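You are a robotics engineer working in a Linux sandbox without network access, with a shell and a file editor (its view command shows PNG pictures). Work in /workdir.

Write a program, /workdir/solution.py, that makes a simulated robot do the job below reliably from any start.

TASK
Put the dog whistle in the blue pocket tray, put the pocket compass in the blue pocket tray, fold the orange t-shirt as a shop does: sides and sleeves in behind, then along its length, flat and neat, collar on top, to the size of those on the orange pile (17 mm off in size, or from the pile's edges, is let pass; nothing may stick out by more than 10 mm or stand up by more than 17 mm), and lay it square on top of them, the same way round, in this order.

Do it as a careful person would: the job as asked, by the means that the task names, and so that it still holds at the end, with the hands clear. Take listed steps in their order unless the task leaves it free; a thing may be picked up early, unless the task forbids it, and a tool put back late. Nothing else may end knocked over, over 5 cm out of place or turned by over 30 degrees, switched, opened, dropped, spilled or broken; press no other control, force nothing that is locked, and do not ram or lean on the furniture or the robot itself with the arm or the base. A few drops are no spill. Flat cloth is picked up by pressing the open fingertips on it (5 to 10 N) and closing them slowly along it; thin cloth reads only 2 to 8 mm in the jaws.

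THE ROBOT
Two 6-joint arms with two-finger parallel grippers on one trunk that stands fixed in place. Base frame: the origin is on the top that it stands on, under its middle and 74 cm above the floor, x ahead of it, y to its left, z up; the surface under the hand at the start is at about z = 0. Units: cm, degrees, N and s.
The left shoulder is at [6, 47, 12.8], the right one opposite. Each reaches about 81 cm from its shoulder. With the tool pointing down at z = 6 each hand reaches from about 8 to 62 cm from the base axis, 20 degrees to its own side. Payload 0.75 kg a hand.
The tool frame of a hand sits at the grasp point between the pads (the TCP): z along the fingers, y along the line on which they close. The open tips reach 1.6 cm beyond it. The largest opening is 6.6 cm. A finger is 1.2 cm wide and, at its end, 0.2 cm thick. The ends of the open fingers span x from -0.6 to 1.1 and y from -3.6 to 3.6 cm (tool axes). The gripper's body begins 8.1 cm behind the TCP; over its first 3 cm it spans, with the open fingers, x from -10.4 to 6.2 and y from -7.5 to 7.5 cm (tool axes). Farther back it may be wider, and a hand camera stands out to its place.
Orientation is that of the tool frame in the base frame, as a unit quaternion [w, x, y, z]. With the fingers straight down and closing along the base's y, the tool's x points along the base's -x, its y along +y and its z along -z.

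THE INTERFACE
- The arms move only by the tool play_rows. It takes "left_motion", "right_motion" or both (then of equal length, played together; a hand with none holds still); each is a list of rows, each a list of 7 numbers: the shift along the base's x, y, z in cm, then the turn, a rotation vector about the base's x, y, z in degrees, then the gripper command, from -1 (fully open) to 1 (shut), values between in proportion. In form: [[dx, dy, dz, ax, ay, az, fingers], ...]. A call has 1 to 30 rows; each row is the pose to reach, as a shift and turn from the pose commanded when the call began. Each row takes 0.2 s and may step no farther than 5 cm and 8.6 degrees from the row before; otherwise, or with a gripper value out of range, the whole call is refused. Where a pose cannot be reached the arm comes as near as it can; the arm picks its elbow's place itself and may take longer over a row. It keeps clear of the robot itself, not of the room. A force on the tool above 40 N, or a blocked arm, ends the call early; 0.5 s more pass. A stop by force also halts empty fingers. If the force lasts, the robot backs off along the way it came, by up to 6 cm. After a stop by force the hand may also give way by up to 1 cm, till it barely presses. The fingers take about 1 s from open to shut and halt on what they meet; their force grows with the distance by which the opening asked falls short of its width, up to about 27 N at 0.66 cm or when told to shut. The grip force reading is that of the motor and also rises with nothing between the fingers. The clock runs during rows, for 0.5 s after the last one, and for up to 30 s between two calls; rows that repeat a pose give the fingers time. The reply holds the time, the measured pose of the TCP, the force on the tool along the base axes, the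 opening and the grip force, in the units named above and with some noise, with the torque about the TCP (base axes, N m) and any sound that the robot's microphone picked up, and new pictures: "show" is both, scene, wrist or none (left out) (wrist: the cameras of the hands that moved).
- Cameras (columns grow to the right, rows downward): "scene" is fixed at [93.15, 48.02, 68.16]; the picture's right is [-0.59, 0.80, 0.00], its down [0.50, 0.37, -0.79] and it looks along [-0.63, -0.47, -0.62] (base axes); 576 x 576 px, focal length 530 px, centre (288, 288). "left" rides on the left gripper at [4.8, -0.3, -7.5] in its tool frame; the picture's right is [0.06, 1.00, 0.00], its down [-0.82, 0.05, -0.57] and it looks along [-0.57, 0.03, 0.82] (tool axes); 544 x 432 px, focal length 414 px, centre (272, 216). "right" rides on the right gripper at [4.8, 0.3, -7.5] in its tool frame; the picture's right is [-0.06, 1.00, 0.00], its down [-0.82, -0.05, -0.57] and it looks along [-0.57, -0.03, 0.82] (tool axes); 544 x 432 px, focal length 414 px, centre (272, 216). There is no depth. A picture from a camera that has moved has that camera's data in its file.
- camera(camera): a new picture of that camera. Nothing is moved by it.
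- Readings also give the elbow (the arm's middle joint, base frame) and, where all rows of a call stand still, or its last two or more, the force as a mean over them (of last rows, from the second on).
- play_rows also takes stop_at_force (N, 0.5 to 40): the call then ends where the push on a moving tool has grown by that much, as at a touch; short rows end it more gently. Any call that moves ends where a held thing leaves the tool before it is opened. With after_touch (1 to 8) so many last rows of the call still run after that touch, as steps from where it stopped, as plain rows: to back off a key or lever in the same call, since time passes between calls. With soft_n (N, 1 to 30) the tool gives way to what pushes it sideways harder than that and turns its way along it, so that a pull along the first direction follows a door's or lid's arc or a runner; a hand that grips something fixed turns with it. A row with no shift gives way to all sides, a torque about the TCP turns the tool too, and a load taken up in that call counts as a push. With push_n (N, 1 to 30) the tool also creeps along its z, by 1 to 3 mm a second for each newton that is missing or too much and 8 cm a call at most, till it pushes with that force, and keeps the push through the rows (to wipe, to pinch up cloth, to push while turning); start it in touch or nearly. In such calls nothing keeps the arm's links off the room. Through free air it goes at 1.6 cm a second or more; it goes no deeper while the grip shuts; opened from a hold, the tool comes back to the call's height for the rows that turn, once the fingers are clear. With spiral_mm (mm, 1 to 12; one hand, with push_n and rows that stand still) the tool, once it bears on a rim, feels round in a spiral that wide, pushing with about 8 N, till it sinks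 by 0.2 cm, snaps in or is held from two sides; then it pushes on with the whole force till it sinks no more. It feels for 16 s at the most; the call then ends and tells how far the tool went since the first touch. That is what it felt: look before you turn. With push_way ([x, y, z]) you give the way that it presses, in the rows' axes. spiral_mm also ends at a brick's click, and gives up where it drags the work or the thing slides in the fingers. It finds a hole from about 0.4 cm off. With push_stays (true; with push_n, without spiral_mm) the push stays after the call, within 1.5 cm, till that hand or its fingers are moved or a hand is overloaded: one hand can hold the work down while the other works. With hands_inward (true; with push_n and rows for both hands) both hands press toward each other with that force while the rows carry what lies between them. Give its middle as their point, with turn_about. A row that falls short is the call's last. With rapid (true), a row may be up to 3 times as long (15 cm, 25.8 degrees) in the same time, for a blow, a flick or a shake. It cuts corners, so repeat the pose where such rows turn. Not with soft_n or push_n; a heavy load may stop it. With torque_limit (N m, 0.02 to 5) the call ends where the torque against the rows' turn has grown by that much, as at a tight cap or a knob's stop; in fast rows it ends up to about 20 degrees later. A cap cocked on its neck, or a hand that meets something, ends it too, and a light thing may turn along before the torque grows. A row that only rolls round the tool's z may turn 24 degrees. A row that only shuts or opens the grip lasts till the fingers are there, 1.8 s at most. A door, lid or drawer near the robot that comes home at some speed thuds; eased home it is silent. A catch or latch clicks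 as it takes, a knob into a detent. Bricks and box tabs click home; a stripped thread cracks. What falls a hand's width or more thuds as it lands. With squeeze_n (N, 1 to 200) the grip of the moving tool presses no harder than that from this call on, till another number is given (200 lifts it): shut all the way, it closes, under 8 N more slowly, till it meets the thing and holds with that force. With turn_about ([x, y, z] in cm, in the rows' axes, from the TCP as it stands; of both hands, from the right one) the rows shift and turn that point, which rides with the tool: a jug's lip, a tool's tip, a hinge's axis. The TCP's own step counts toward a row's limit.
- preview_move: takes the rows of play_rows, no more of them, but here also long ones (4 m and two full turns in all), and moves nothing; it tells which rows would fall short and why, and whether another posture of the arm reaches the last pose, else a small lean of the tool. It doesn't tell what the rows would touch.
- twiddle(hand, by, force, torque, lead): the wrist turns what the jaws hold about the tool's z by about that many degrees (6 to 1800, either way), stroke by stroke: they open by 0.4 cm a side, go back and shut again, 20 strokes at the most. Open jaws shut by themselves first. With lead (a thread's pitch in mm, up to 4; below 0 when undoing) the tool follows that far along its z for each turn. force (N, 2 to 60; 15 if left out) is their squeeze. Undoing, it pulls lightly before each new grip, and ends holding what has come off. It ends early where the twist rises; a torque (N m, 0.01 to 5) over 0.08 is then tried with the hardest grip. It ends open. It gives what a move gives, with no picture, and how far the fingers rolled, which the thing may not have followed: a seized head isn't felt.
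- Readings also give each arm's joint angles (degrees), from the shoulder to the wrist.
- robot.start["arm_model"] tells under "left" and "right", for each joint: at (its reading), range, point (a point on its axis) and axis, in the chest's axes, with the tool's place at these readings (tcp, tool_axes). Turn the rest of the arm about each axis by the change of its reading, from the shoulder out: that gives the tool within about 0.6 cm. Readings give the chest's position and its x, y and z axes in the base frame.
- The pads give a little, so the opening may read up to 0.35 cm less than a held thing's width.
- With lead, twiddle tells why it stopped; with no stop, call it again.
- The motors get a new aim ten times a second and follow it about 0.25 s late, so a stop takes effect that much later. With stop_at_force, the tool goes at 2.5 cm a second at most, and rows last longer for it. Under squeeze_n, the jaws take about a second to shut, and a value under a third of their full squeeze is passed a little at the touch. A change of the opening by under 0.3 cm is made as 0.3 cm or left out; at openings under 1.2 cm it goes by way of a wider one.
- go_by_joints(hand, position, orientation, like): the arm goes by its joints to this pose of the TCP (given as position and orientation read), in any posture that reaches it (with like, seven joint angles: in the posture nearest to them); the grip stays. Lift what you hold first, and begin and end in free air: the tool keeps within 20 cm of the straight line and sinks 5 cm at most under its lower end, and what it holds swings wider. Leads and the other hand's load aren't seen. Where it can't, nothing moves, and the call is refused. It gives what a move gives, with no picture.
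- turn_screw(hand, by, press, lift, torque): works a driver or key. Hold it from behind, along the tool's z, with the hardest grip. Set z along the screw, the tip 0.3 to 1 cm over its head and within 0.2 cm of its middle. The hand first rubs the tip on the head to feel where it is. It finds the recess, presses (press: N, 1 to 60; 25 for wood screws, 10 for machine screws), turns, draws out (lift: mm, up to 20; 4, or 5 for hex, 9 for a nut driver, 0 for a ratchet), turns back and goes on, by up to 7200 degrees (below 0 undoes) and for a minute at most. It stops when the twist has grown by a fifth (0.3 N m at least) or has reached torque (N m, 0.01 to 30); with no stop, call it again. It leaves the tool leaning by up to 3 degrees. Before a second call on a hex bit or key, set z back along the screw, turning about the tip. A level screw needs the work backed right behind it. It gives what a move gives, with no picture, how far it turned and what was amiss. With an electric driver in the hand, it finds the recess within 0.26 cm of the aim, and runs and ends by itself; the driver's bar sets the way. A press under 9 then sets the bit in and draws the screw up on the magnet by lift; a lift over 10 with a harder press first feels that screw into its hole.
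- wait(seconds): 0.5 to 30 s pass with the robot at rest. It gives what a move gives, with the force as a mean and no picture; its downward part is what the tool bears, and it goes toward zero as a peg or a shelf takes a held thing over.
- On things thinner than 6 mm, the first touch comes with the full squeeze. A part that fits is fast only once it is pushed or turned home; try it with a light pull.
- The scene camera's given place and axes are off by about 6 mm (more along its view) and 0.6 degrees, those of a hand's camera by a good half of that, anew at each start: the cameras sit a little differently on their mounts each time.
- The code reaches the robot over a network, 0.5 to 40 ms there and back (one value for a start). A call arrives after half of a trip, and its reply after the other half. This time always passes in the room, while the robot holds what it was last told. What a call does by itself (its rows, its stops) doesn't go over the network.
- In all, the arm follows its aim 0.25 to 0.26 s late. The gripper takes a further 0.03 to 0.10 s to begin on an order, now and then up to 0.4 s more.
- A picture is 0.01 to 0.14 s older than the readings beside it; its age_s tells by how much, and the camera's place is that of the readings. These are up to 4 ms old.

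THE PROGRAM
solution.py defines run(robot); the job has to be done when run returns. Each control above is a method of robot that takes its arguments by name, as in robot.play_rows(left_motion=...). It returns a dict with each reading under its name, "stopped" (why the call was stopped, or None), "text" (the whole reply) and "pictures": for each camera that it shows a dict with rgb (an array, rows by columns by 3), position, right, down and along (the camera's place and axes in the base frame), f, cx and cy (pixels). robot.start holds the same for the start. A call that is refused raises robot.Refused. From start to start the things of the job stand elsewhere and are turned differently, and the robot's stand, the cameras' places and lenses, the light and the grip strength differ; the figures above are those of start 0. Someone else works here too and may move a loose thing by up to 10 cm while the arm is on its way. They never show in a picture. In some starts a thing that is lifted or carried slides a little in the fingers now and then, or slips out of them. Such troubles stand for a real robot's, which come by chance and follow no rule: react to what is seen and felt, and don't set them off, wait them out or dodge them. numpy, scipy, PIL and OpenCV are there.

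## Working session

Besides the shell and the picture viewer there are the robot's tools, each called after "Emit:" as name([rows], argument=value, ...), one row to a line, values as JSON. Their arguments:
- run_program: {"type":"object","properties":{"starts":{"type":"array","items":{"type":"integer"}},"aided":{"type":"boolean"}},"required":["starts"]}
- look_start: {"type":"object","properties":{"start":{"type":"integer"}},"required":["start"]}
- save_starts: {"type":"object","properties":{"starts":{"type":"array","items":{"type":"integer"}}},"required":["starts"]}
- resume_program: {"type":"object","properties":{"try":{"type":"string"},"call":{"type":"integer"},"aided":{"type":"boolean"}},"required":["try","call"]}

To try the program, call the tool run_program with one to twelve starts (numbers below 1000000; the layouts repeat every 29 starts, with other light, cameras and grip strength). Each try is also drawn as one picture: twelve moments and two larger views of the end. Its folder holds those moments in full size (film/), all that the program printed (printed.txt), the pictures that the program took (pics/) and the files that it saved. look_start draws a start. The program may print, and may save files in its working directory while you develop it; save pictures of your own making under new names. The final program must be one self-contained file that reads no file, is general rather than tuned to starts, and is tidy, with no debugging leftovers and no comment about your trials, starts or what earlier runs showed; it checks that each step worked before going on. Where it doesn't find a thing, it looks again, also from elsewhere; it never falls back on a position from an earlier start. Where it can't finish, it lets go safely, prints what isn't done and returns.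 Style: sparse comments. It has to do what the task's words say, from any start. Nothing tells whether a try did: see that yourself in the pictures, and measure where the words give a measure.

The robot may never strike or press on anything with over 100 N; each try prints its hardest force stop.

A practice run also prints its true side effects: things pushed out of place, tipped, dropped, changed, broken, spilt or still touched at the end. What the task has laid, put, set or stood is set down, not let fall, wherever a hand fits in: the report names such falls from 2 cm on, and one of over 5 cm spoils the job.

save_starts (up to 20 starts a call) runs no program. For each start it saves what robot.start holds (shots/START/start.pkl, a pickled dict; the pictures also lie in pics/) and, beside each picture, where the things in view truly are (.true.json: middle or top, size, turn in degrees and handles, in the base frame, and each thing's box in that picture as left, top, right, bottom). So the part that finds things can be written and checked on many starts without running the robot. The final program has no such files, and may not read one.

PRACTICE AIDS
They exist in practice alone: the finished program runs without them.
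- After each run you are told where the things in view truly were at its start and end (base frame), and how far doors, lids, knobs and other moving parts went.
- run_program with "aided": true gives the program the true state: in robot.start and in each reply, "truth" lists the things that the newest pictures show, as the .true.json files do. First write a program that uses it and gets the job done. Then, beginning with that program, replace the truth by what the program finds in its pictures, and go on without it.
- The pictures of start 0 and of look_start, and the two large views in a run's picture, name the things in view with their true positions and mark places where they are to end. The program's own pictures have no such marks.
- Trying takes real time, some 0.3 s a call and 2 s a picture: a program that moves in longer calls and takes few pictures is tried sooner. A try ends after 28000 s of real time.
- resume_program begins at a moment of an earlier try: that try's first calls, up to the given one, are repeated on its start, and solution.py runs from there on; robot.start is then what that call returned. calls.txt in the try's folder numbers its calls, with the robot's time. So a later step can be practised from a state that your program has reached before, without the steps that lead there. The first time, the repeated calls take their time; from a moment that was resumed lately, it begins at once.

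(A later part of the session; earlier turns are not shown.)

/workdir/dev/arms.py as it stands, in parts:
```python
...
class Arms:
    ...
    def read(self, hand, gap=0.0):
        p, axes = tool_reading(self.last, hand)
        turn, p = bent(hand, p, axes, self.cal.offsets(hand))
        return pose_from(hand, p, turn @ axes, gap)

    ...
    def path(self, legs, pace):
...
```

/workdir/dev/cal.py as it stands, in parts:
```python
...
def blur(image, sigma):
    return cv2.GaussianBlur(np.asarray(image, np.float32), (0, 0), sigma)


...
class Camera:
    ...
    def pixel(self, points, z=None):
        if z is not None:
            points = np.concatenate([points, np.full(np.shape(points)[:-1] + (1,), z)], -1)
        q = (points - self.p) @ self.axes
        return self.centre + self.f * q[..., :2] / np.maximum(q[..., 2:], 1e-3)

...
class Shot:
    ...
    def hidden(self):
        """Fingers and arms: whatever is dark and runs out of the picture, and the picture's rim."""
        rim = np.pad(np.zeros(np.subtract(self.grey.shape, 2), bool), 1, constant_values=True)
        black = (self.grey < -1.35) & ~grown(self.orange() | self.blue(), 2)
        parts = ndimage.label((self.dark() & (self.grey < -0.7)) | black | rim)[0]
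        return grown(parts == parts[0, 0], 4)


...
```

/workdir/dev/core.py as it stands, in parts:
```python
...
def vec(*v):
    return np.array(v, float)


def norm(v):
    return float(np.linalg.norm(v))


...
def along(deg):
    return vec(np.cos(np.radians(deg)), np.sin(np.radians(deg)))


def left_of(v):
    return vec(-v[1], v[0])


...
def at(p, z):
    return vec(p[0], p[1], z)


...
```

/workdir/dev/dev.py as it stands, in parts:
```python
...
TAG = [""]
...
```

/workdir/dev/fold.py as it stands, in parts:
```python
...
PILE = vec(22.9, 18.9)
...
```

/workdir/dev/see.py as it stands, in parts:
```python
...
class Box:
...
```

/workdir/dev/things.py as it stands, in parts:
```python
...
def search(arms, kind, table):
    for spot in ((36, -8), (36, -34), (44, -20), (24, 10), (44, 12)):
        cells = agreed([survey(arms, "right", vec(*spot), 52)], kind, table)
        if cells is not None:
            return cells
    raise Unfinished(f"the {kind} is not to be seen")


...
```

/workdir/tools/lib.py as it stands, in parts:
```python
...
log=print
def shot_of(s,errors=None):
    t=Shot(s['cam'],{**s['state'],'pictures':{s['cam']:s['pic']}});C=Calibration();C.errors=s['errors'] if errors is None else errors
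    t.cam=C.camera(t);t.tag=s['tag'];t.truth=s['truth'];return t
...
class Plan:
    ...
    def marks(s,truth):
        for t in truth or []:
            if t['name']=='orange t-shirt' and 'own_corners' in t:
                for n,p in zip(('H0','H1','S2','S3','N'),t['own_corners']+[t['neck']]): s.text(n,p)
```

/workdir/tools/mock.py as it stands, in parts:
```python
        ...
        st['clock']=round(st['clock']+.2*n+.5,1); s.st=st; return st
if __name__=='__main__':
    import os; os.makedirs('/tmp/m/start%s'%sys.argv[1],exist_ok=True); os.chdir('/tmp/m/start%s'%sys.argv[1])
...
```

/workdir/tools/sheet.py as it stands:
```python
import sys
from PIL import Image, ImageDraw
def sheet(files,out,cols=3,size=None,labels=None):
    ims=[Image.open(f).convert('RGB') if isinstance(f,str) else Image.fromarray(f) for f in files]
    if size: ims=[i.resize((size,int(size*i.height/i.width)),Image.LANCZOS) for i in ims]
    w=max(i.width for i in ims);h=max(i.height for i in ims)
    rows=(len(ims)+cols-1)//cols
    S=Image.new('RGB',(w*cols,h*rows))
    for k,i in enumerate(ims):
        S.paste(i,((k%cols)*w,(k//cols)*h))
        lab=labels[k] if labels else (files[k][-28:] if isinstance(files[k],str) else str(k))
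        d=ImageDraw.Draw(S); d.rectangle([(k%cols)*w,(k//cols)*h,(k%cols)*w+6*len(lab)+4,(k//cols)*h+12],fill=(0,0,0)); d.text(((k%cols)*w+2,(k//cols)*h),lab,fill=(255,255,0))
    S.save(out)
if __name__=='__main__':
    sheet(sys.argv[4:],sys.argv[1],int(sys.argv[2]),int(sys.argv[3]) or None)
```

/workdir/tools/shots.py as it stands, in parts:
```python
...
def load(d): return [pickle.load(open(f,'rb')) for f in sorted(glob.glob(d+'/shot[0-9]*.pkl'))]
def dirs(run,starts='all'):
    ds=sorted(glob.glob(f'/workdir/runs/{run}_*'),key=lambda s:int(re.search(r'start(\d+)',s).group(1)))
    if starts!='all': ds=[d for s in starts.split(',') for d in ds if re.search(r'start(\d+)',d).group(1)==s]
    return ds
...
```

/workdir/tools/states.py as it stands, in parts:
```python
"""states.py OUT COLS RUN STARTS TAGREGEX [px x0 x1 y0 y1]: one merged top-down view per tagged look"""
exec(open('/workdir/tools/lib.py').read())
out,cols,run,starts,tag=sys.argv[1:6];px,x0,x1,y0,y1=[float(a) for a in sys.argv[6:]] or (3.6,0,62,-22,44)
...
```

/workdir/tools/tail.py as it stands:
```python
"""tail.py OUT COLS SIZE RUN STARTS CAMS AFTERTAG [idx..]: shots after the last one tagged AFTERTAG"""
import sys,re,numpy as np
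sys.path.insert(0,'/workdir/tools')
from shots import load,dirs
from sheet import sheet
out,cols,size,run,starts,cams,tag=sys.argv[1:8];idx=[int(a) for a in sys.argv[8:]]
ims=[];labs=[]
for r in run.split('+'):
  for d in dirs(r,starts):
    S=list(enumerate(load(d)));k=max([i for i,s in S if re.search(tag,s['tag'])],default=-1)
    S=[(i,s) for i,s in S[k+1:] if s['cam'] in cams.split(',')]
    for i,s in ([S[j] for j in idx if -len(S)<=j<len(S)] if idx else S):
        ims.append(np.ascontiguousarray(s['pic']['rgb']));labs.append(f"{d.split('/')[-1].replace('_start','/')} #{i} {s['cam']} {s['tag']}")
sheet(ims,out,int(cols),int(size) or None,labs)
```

View /workdir/view/a.png

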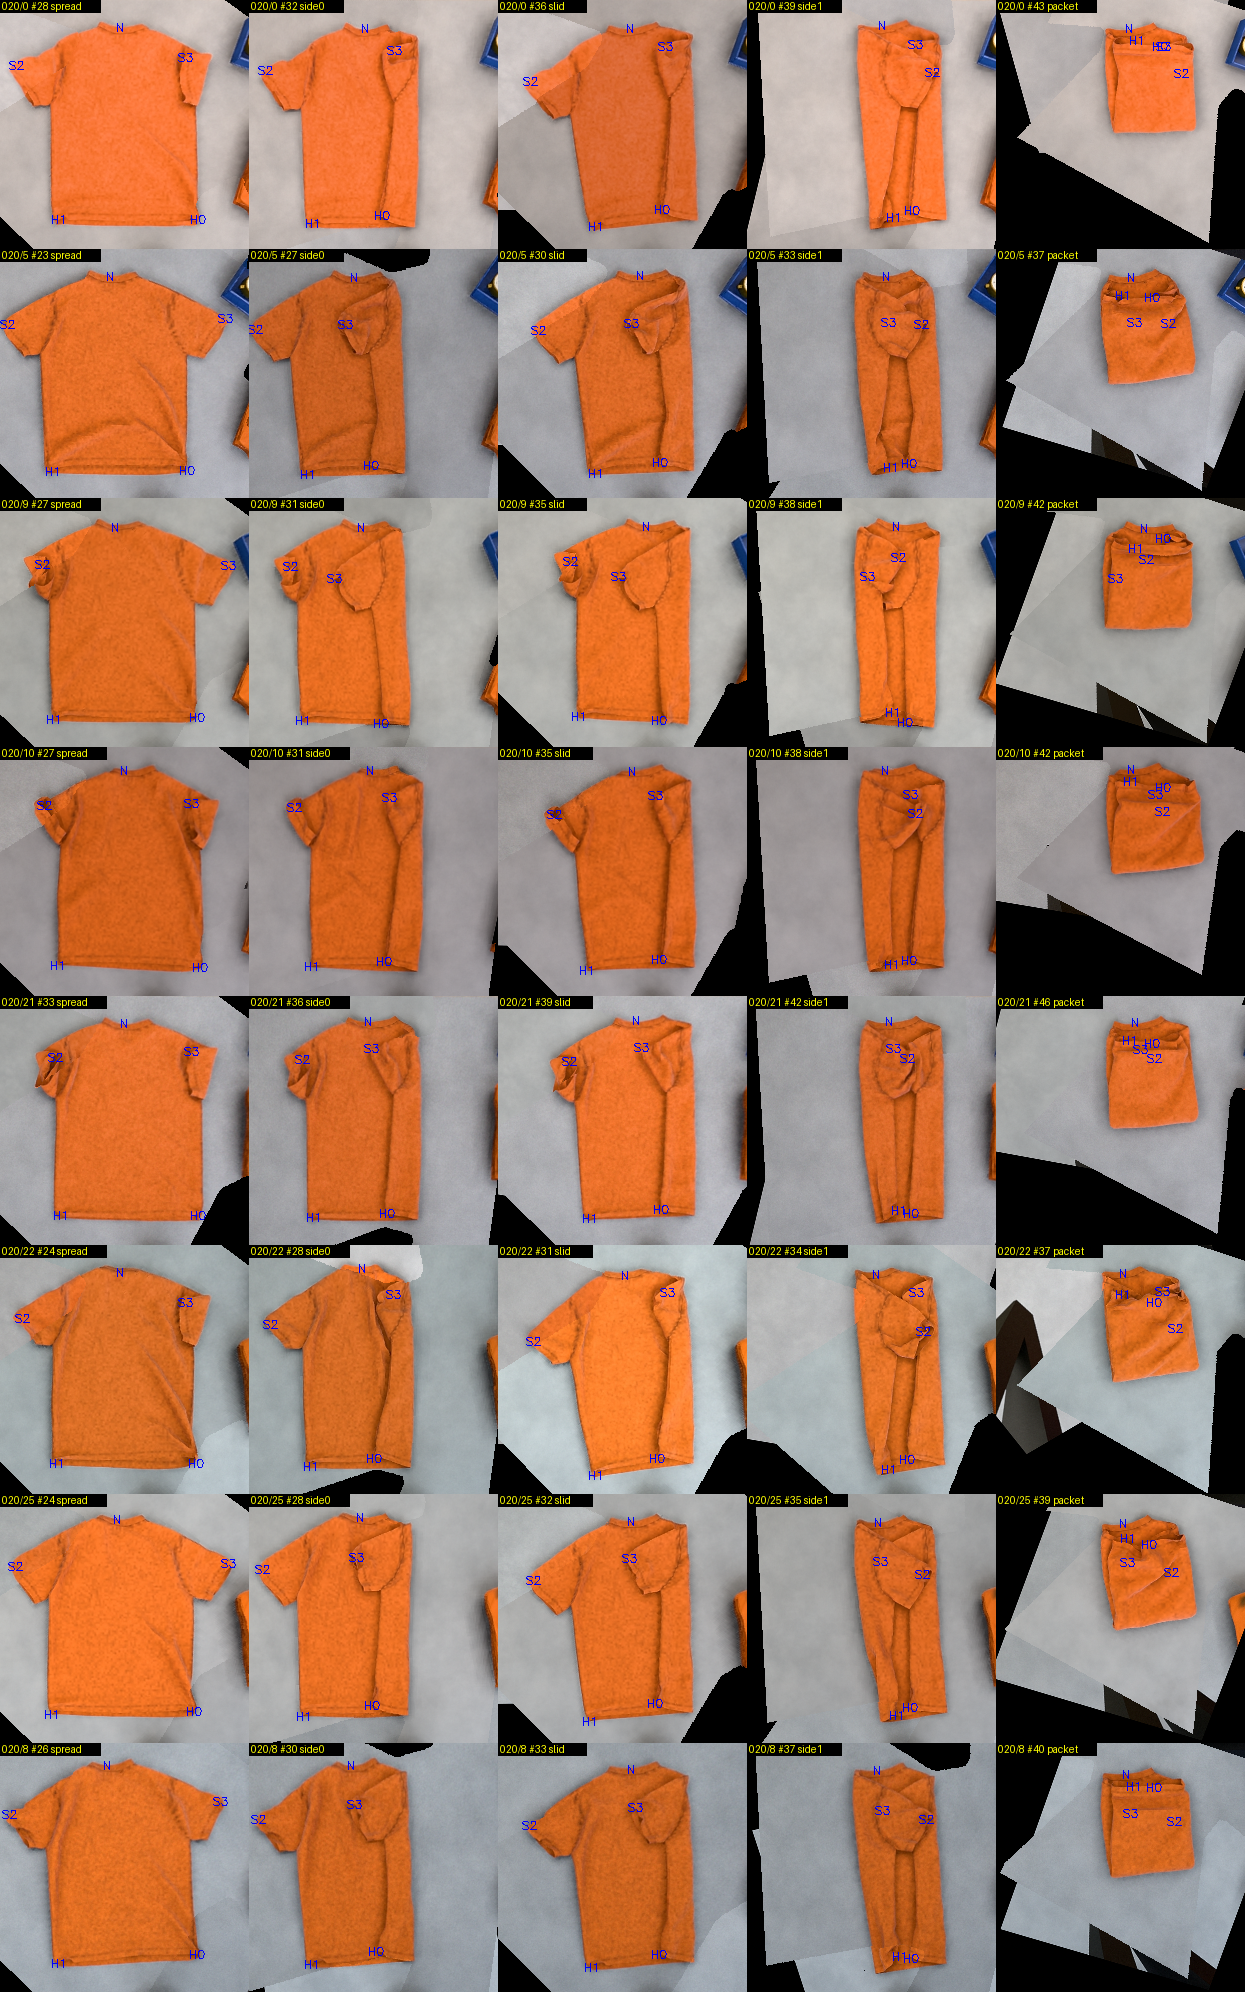

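```bash
cd /workdir && export OMP_NUM_THREADS=1 && cat > tools/final.py <<'E'
"""final.py OUT COLS RUN STARTS TAGREGEX: top view and height map of tagged stereo pairs, in the frame of the true pile (or packet)"""
exec(open('/workdir/tools/lib.py').read())
def relief_on(shots,G,px,zs,win=0.6):
    ims=[]
    for s in shots:
        g=np.log(s.rgb.astype(np.float32).mean(-1)+4);k=s.cam.f/norm(s.cam.p-at(G.mean((0,1)),4))
        ims.append((blur(g,max(.5,.1*k))-blur(g,.5*k),(~s.hidden()).astype(np.float32)))
    vol=[]
    for z in zs:
        P=[]
        for s,(b,m) in zip(shots,ims):
            u=np.clip(s.cam.pixel(G,z),-9,9999).astype(np.float32)
            a=cv2.remap(b,u[...,0],u[...,1],cv2.INTER_LINEAR);w=cv2.remap(m,u[...,0],u[...,1],cv2.INTER_LINEAR)
            P.append(np.clip(a/(np.sqrt(blur(a*a,win/px))+1e-4),-2,2)*w)
        vol.append(sum(blur(P[i]*P[j],win/px) for i in range(len(P)) for j in range(i)))
    vol=np.array(vol);return zs[vol.argmax(0)],vol.max(0)
if __name__=='__main__':
    out,cols,run,starts,tag=sys.argv[1:6];ims=[];labs=[];px=.11
    for r in run.split('+'):
      for d in dirs(r,starts):
        S=load(d)
        for name in sorted({s['tag'] for s in S if re.search(tag,s['tag'])},key=lambda t:[s['tag'] for s in S].index(t)):
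            g=[s for s in S if s['tag']==name];w=[s for s in g if s['cam']!='scene'][:3]
            T=[t for s in g for t in s['truth'] or [] if t['name']=='orange t-shirt']
            if len(w)<2: continue
            on=name not in('packet',);base=4.2*on
            if on:
                P=[t for s in g for t in s['truth'] or [] if t['name'].startswith('folded') and t['centre'][2]>2]
                box=Box(vec(*P[0]['centre'][:2]),along(P[0]['yaw']-90),PILE)
            else: box=Box(vec(*T[0]['centre'][:2]),vec(1,0),PILE)
            a,b=np.meshgrid(np.arange(16,-16,-px),np.arange(14,-14,-px),indexing='ij')
            G=box.centre+a[...,None]*box.axis+b[...,None]*left_of(box.axis)
            sh=[shot_of(s) for s in w];z,sc=relief_on(sh,G,px,np.arange(-.2,base+7,.2))
            im=[cv2.remap(s.rgb,*np.moveaxis(s.cam.pixel(G,base+1.5).astype(np.float32),-1,0),cv2.INTER_CUBIC) for s in sh[:2]]
            im=np.where((b>0)[...,None],*(im if sh[0].cam.p[1]>sh[1].cam.p[1] else im[::-1])).copy()
            c=cv2.applyColorMap(np.uint8(np.clip((z-base)/5,0,1)*255),cv2.COLORMAP_JET)[...,::-1].copy();c[sc<.2]=0
            q=np.int32([((14-s*9.45)/px,(16-t*11.45)/px) for s,t in((1,1),(1,-1),(-1,-1),(-1,1))])
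            for i in(im,c): cv2.polylines(i,[q],True,(255,255,255) if i is c else (0,0,255))
            inner=(np.abs(a)<9)&(np.abs(b)<7.5)&(sc>.2)
            ims+=[im,c];labs+=[d.split('/')[-1].replace('_start','/')+' '+name,f"top {T[0]['top_z']-base:.1f} med {np.median(z[inner])-base:.1f}" if T else '']
    contact(ims,out,int(cols),None,labs)
E
python3 tools/final.py view/a.png 6 020 0,10,5,21,22,9,25,8 'packet|piled|back'
```

```text
(no output)
```

View /workdir/view/a.png

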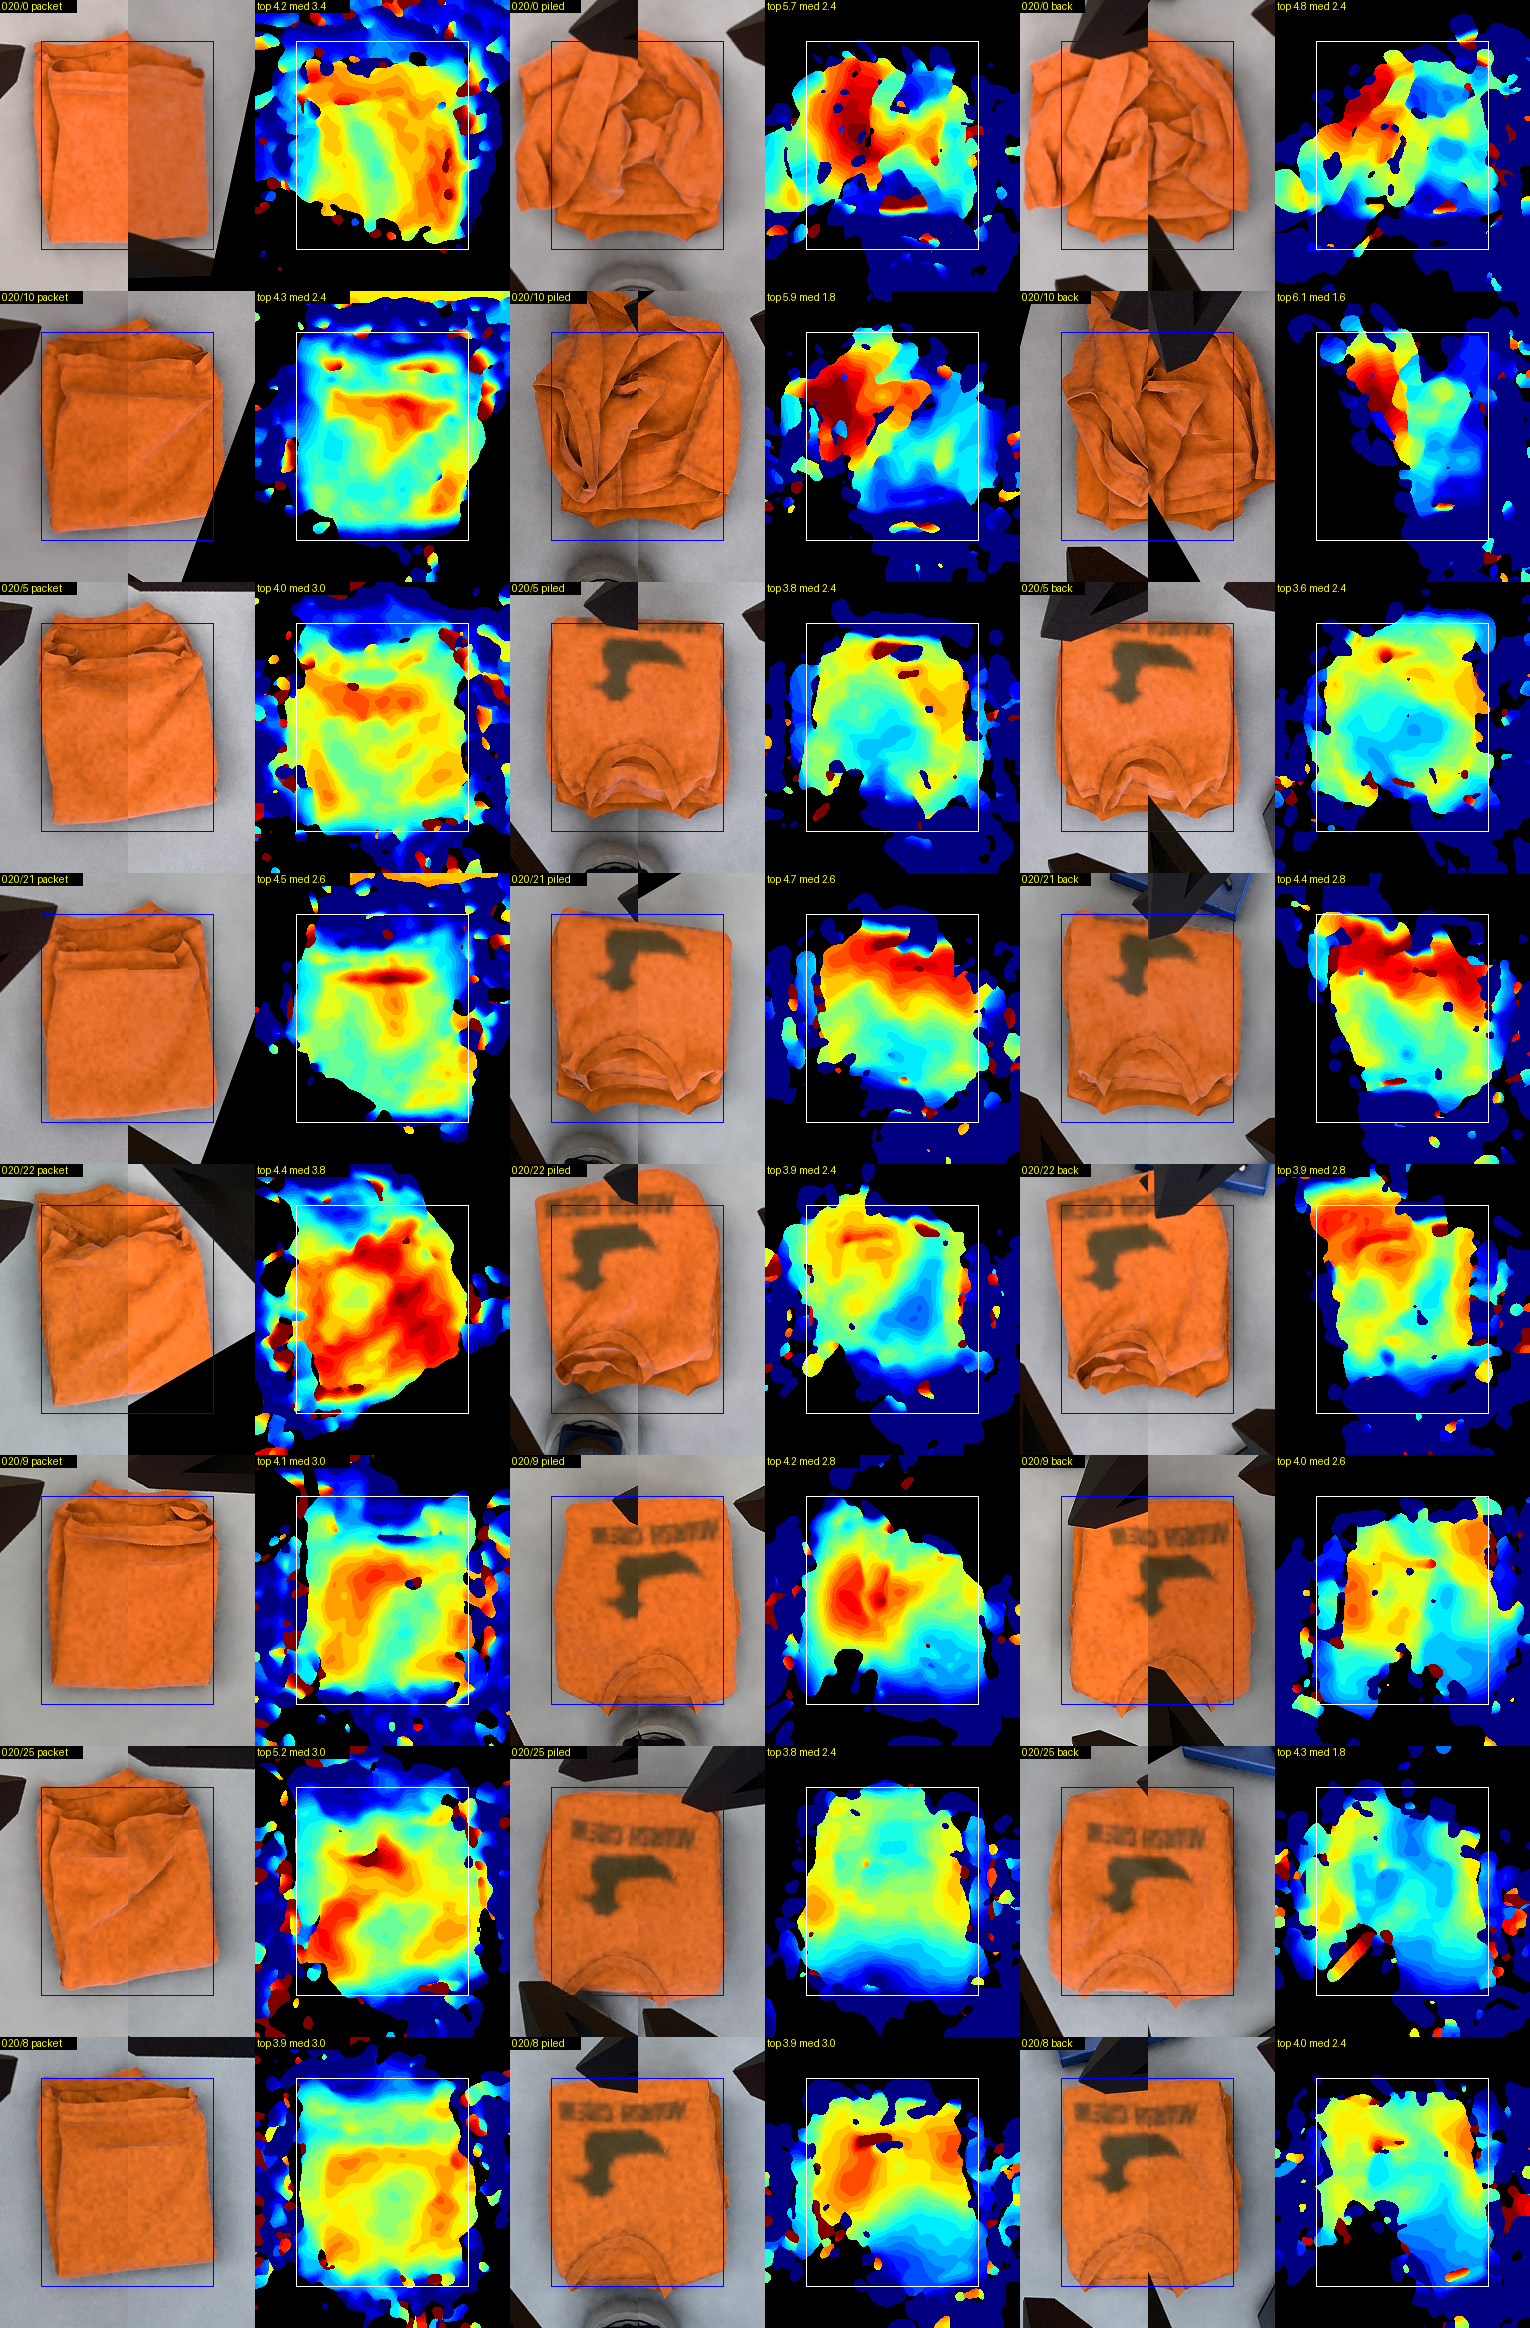

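```bash
cd /workdir && export OMP_NUM_THREADS=1
python3 tools/tail.py view/a.png 7 220 020 9,25,8 scene,left,right pile 2>&1 | tail -3; for k in 9 25 8; do grep -E "shirt \{|\* turn|\* style" runs/020_start$k/log.txt | tail -5 | sed 's/np.float64//g; s/array//g' | cut -c1-330; python3 - <<E
import sys;sys.path.insert(0,'tools')
from shots import load
S=load('runs/020_start$k')
for s in S:
    if s['tag']=='piled' and s['cam']=='scene': print([t for t in s['truth'] if t['name']=='orange t-shirt'][0]['corners'],[(t['centre'],t['yaw']) for t in s['truth'] if t['name'].startswith('folded')])
E
done
```

```text
   shirt {'own_corners': [[52.4, -1.8, 1.9], [50.2, 4.0, 0.6], [47.7, 1.6, 1.0], [43.7, 8.4, 1.2]], 'neck': [54.4, 1.3, 0.2], 'lies_open': 0.27, 'top_z': 4.1}
* style 3 3 {'left': Grip(edge=([32.8,  8.1]), inward=([1., 0.]), depth=3.0, skew=10), 'right': Grip(edge=([33.1, -5. ]), inward=([1., 0.]), depth=3.0, skew=10)}
* turn {'left': (-90, ([ -0., -24.]), -2, ([-46., -22.])), 'right': (90, ([ 0., 24.]), -2, ([-44.,  26.]))}
   shirt {'own_corners': [[13.1, -9.2, 3.8], [14.9, 5.2, 4.6], [14.5, 0.6, 4.9], [14.7, 4.8, 6.4]], 'neck': [6.8, 0.2, 3.1], 'lies_open': 0.31, 'top_z': 8.4}
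   shirt {'own_corners': [[14.6, -33.5, 2.8], [19.7, -20.0, 4.6], [18.1, -24.8, 4.5], [19.3, -21.2, 6.2]], 'neck': [10.9, -23.1, 2.9], 'lies_open': 0.3, 'top_z': 8.2}
[[29.7, -8.5, 6.2], [29.7, 8.4, 5.7], [9.4, 10.3, 3.9], [8.4, -9.3, 3.6]] [([19.5, 1.0, 3.1], 88.0), ([18.8, 0.1, 1.0], 85.0)]
   shirt {'own_corners': [[50.2, 1.1, 1.3], [51.4, 5.7, 1.1], [44.1, -3.9, 1.9], [46.2, 5.8, 1.3]], 'neck': [54.6, 5.9, 0.2], 'lies_open': 0.27, 'top_z': 5.2}
* style 3 7 {'left': Grip(edge=([32.2,  6. ]), inward=([1. , 0.2]), depth=3.0, skew=10), 'right': Grip(edge=([34.3, -7. ]), inward=([1. , 0.2]), depth=3.0, skew=10)}
* turn {'left': (-90, ([ -0., -18.]), 21, ([-38., -27.])), 'right': (-80, ([-2., 12.]), 1, ([-46.,   3.]))}
   shirt {'own_corners': [[15.3, -8.4, 5.1], [13.1, 3.9, 4.6], [17.5, -5.1, 4.9], [12.5, -2.3, 4.3]], 'neck': [6.9, -2.6, 1.8], 'lies_open': 0.32, 'top_z': 8.0}
   shirt {'own_corners': [[25.5, -30.7, 5.1], [23.0, -18.2, 4.3], [27.1, -27.2, 4.7], [22.5, -24.6, 4.3]], 'neck': [17.2, -25.1, 1.8], 'lies_open': 0.32, 'top_z': 8.5}
[[30.1, -10.4, 5.8], [28.1, 7.5, 4.8], [6.9, 4.8, 3.3], [9.7, -14.2, 3.5]] [([19.7, -3.2, 3.1], 101.0), ([18.6, -4.5, 1.0], 98.0)]
   shirt {'own_corners': [[51.5, 0.1, 2.3], [51.7, 4.4, 1.2], [44.1, -4.5, 1.7], [45.7, 5.0, 1.2]], 'neck': [54.3, 5.3, 0.3], 'lies_open': 0.27, 'top_z': 3.9}
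* style 3 11 {'left': Grip(edge=([32.2,  7.1]), inward=([1. , 0.1]), depth=3.0, skew=10), 'right': Grip(edge=([33.8, -6.2]), inward=([1. , 0.1]), depth=3.0, skew=10)}
* turn {'left': (-83, ([  3., -24.]), -6, ([-45., -24.])), 'right': (97, ([-3., 24.]), -6, ([-45.,  24.]))}
   shirt {'own_corners': [[15.2, -7.7, 4.3], [14.1, 2.2, 4.3], [19.6, -5.4, 5.0], [14.7, 0.4, 4.9]], 'neck': [7.7, 0.8, 3.3], 'lies_open': 0.3, 'top_z': 8.1}
   shirt {'own_corners': [[24.3, -34.7, 4.3], [25.9, -24.6, 4.3], [29.0, -33.6, 4.6], [25.9, -26.7, 4.9]], 'neck': [19.3, -24.5, 3.5], 'lies_open': 0.3, 'top_z': 8.2}
[[30.3, 7.3, 6.0], [7.2, 6.2, 3.5], [9.5, -10.8, 5.3], [30.5, -9.8, 6.4]] [([19.8, -1.8, 3.1], 88.0), ([19.6, -2.2, 1.0], 87.0)]
```

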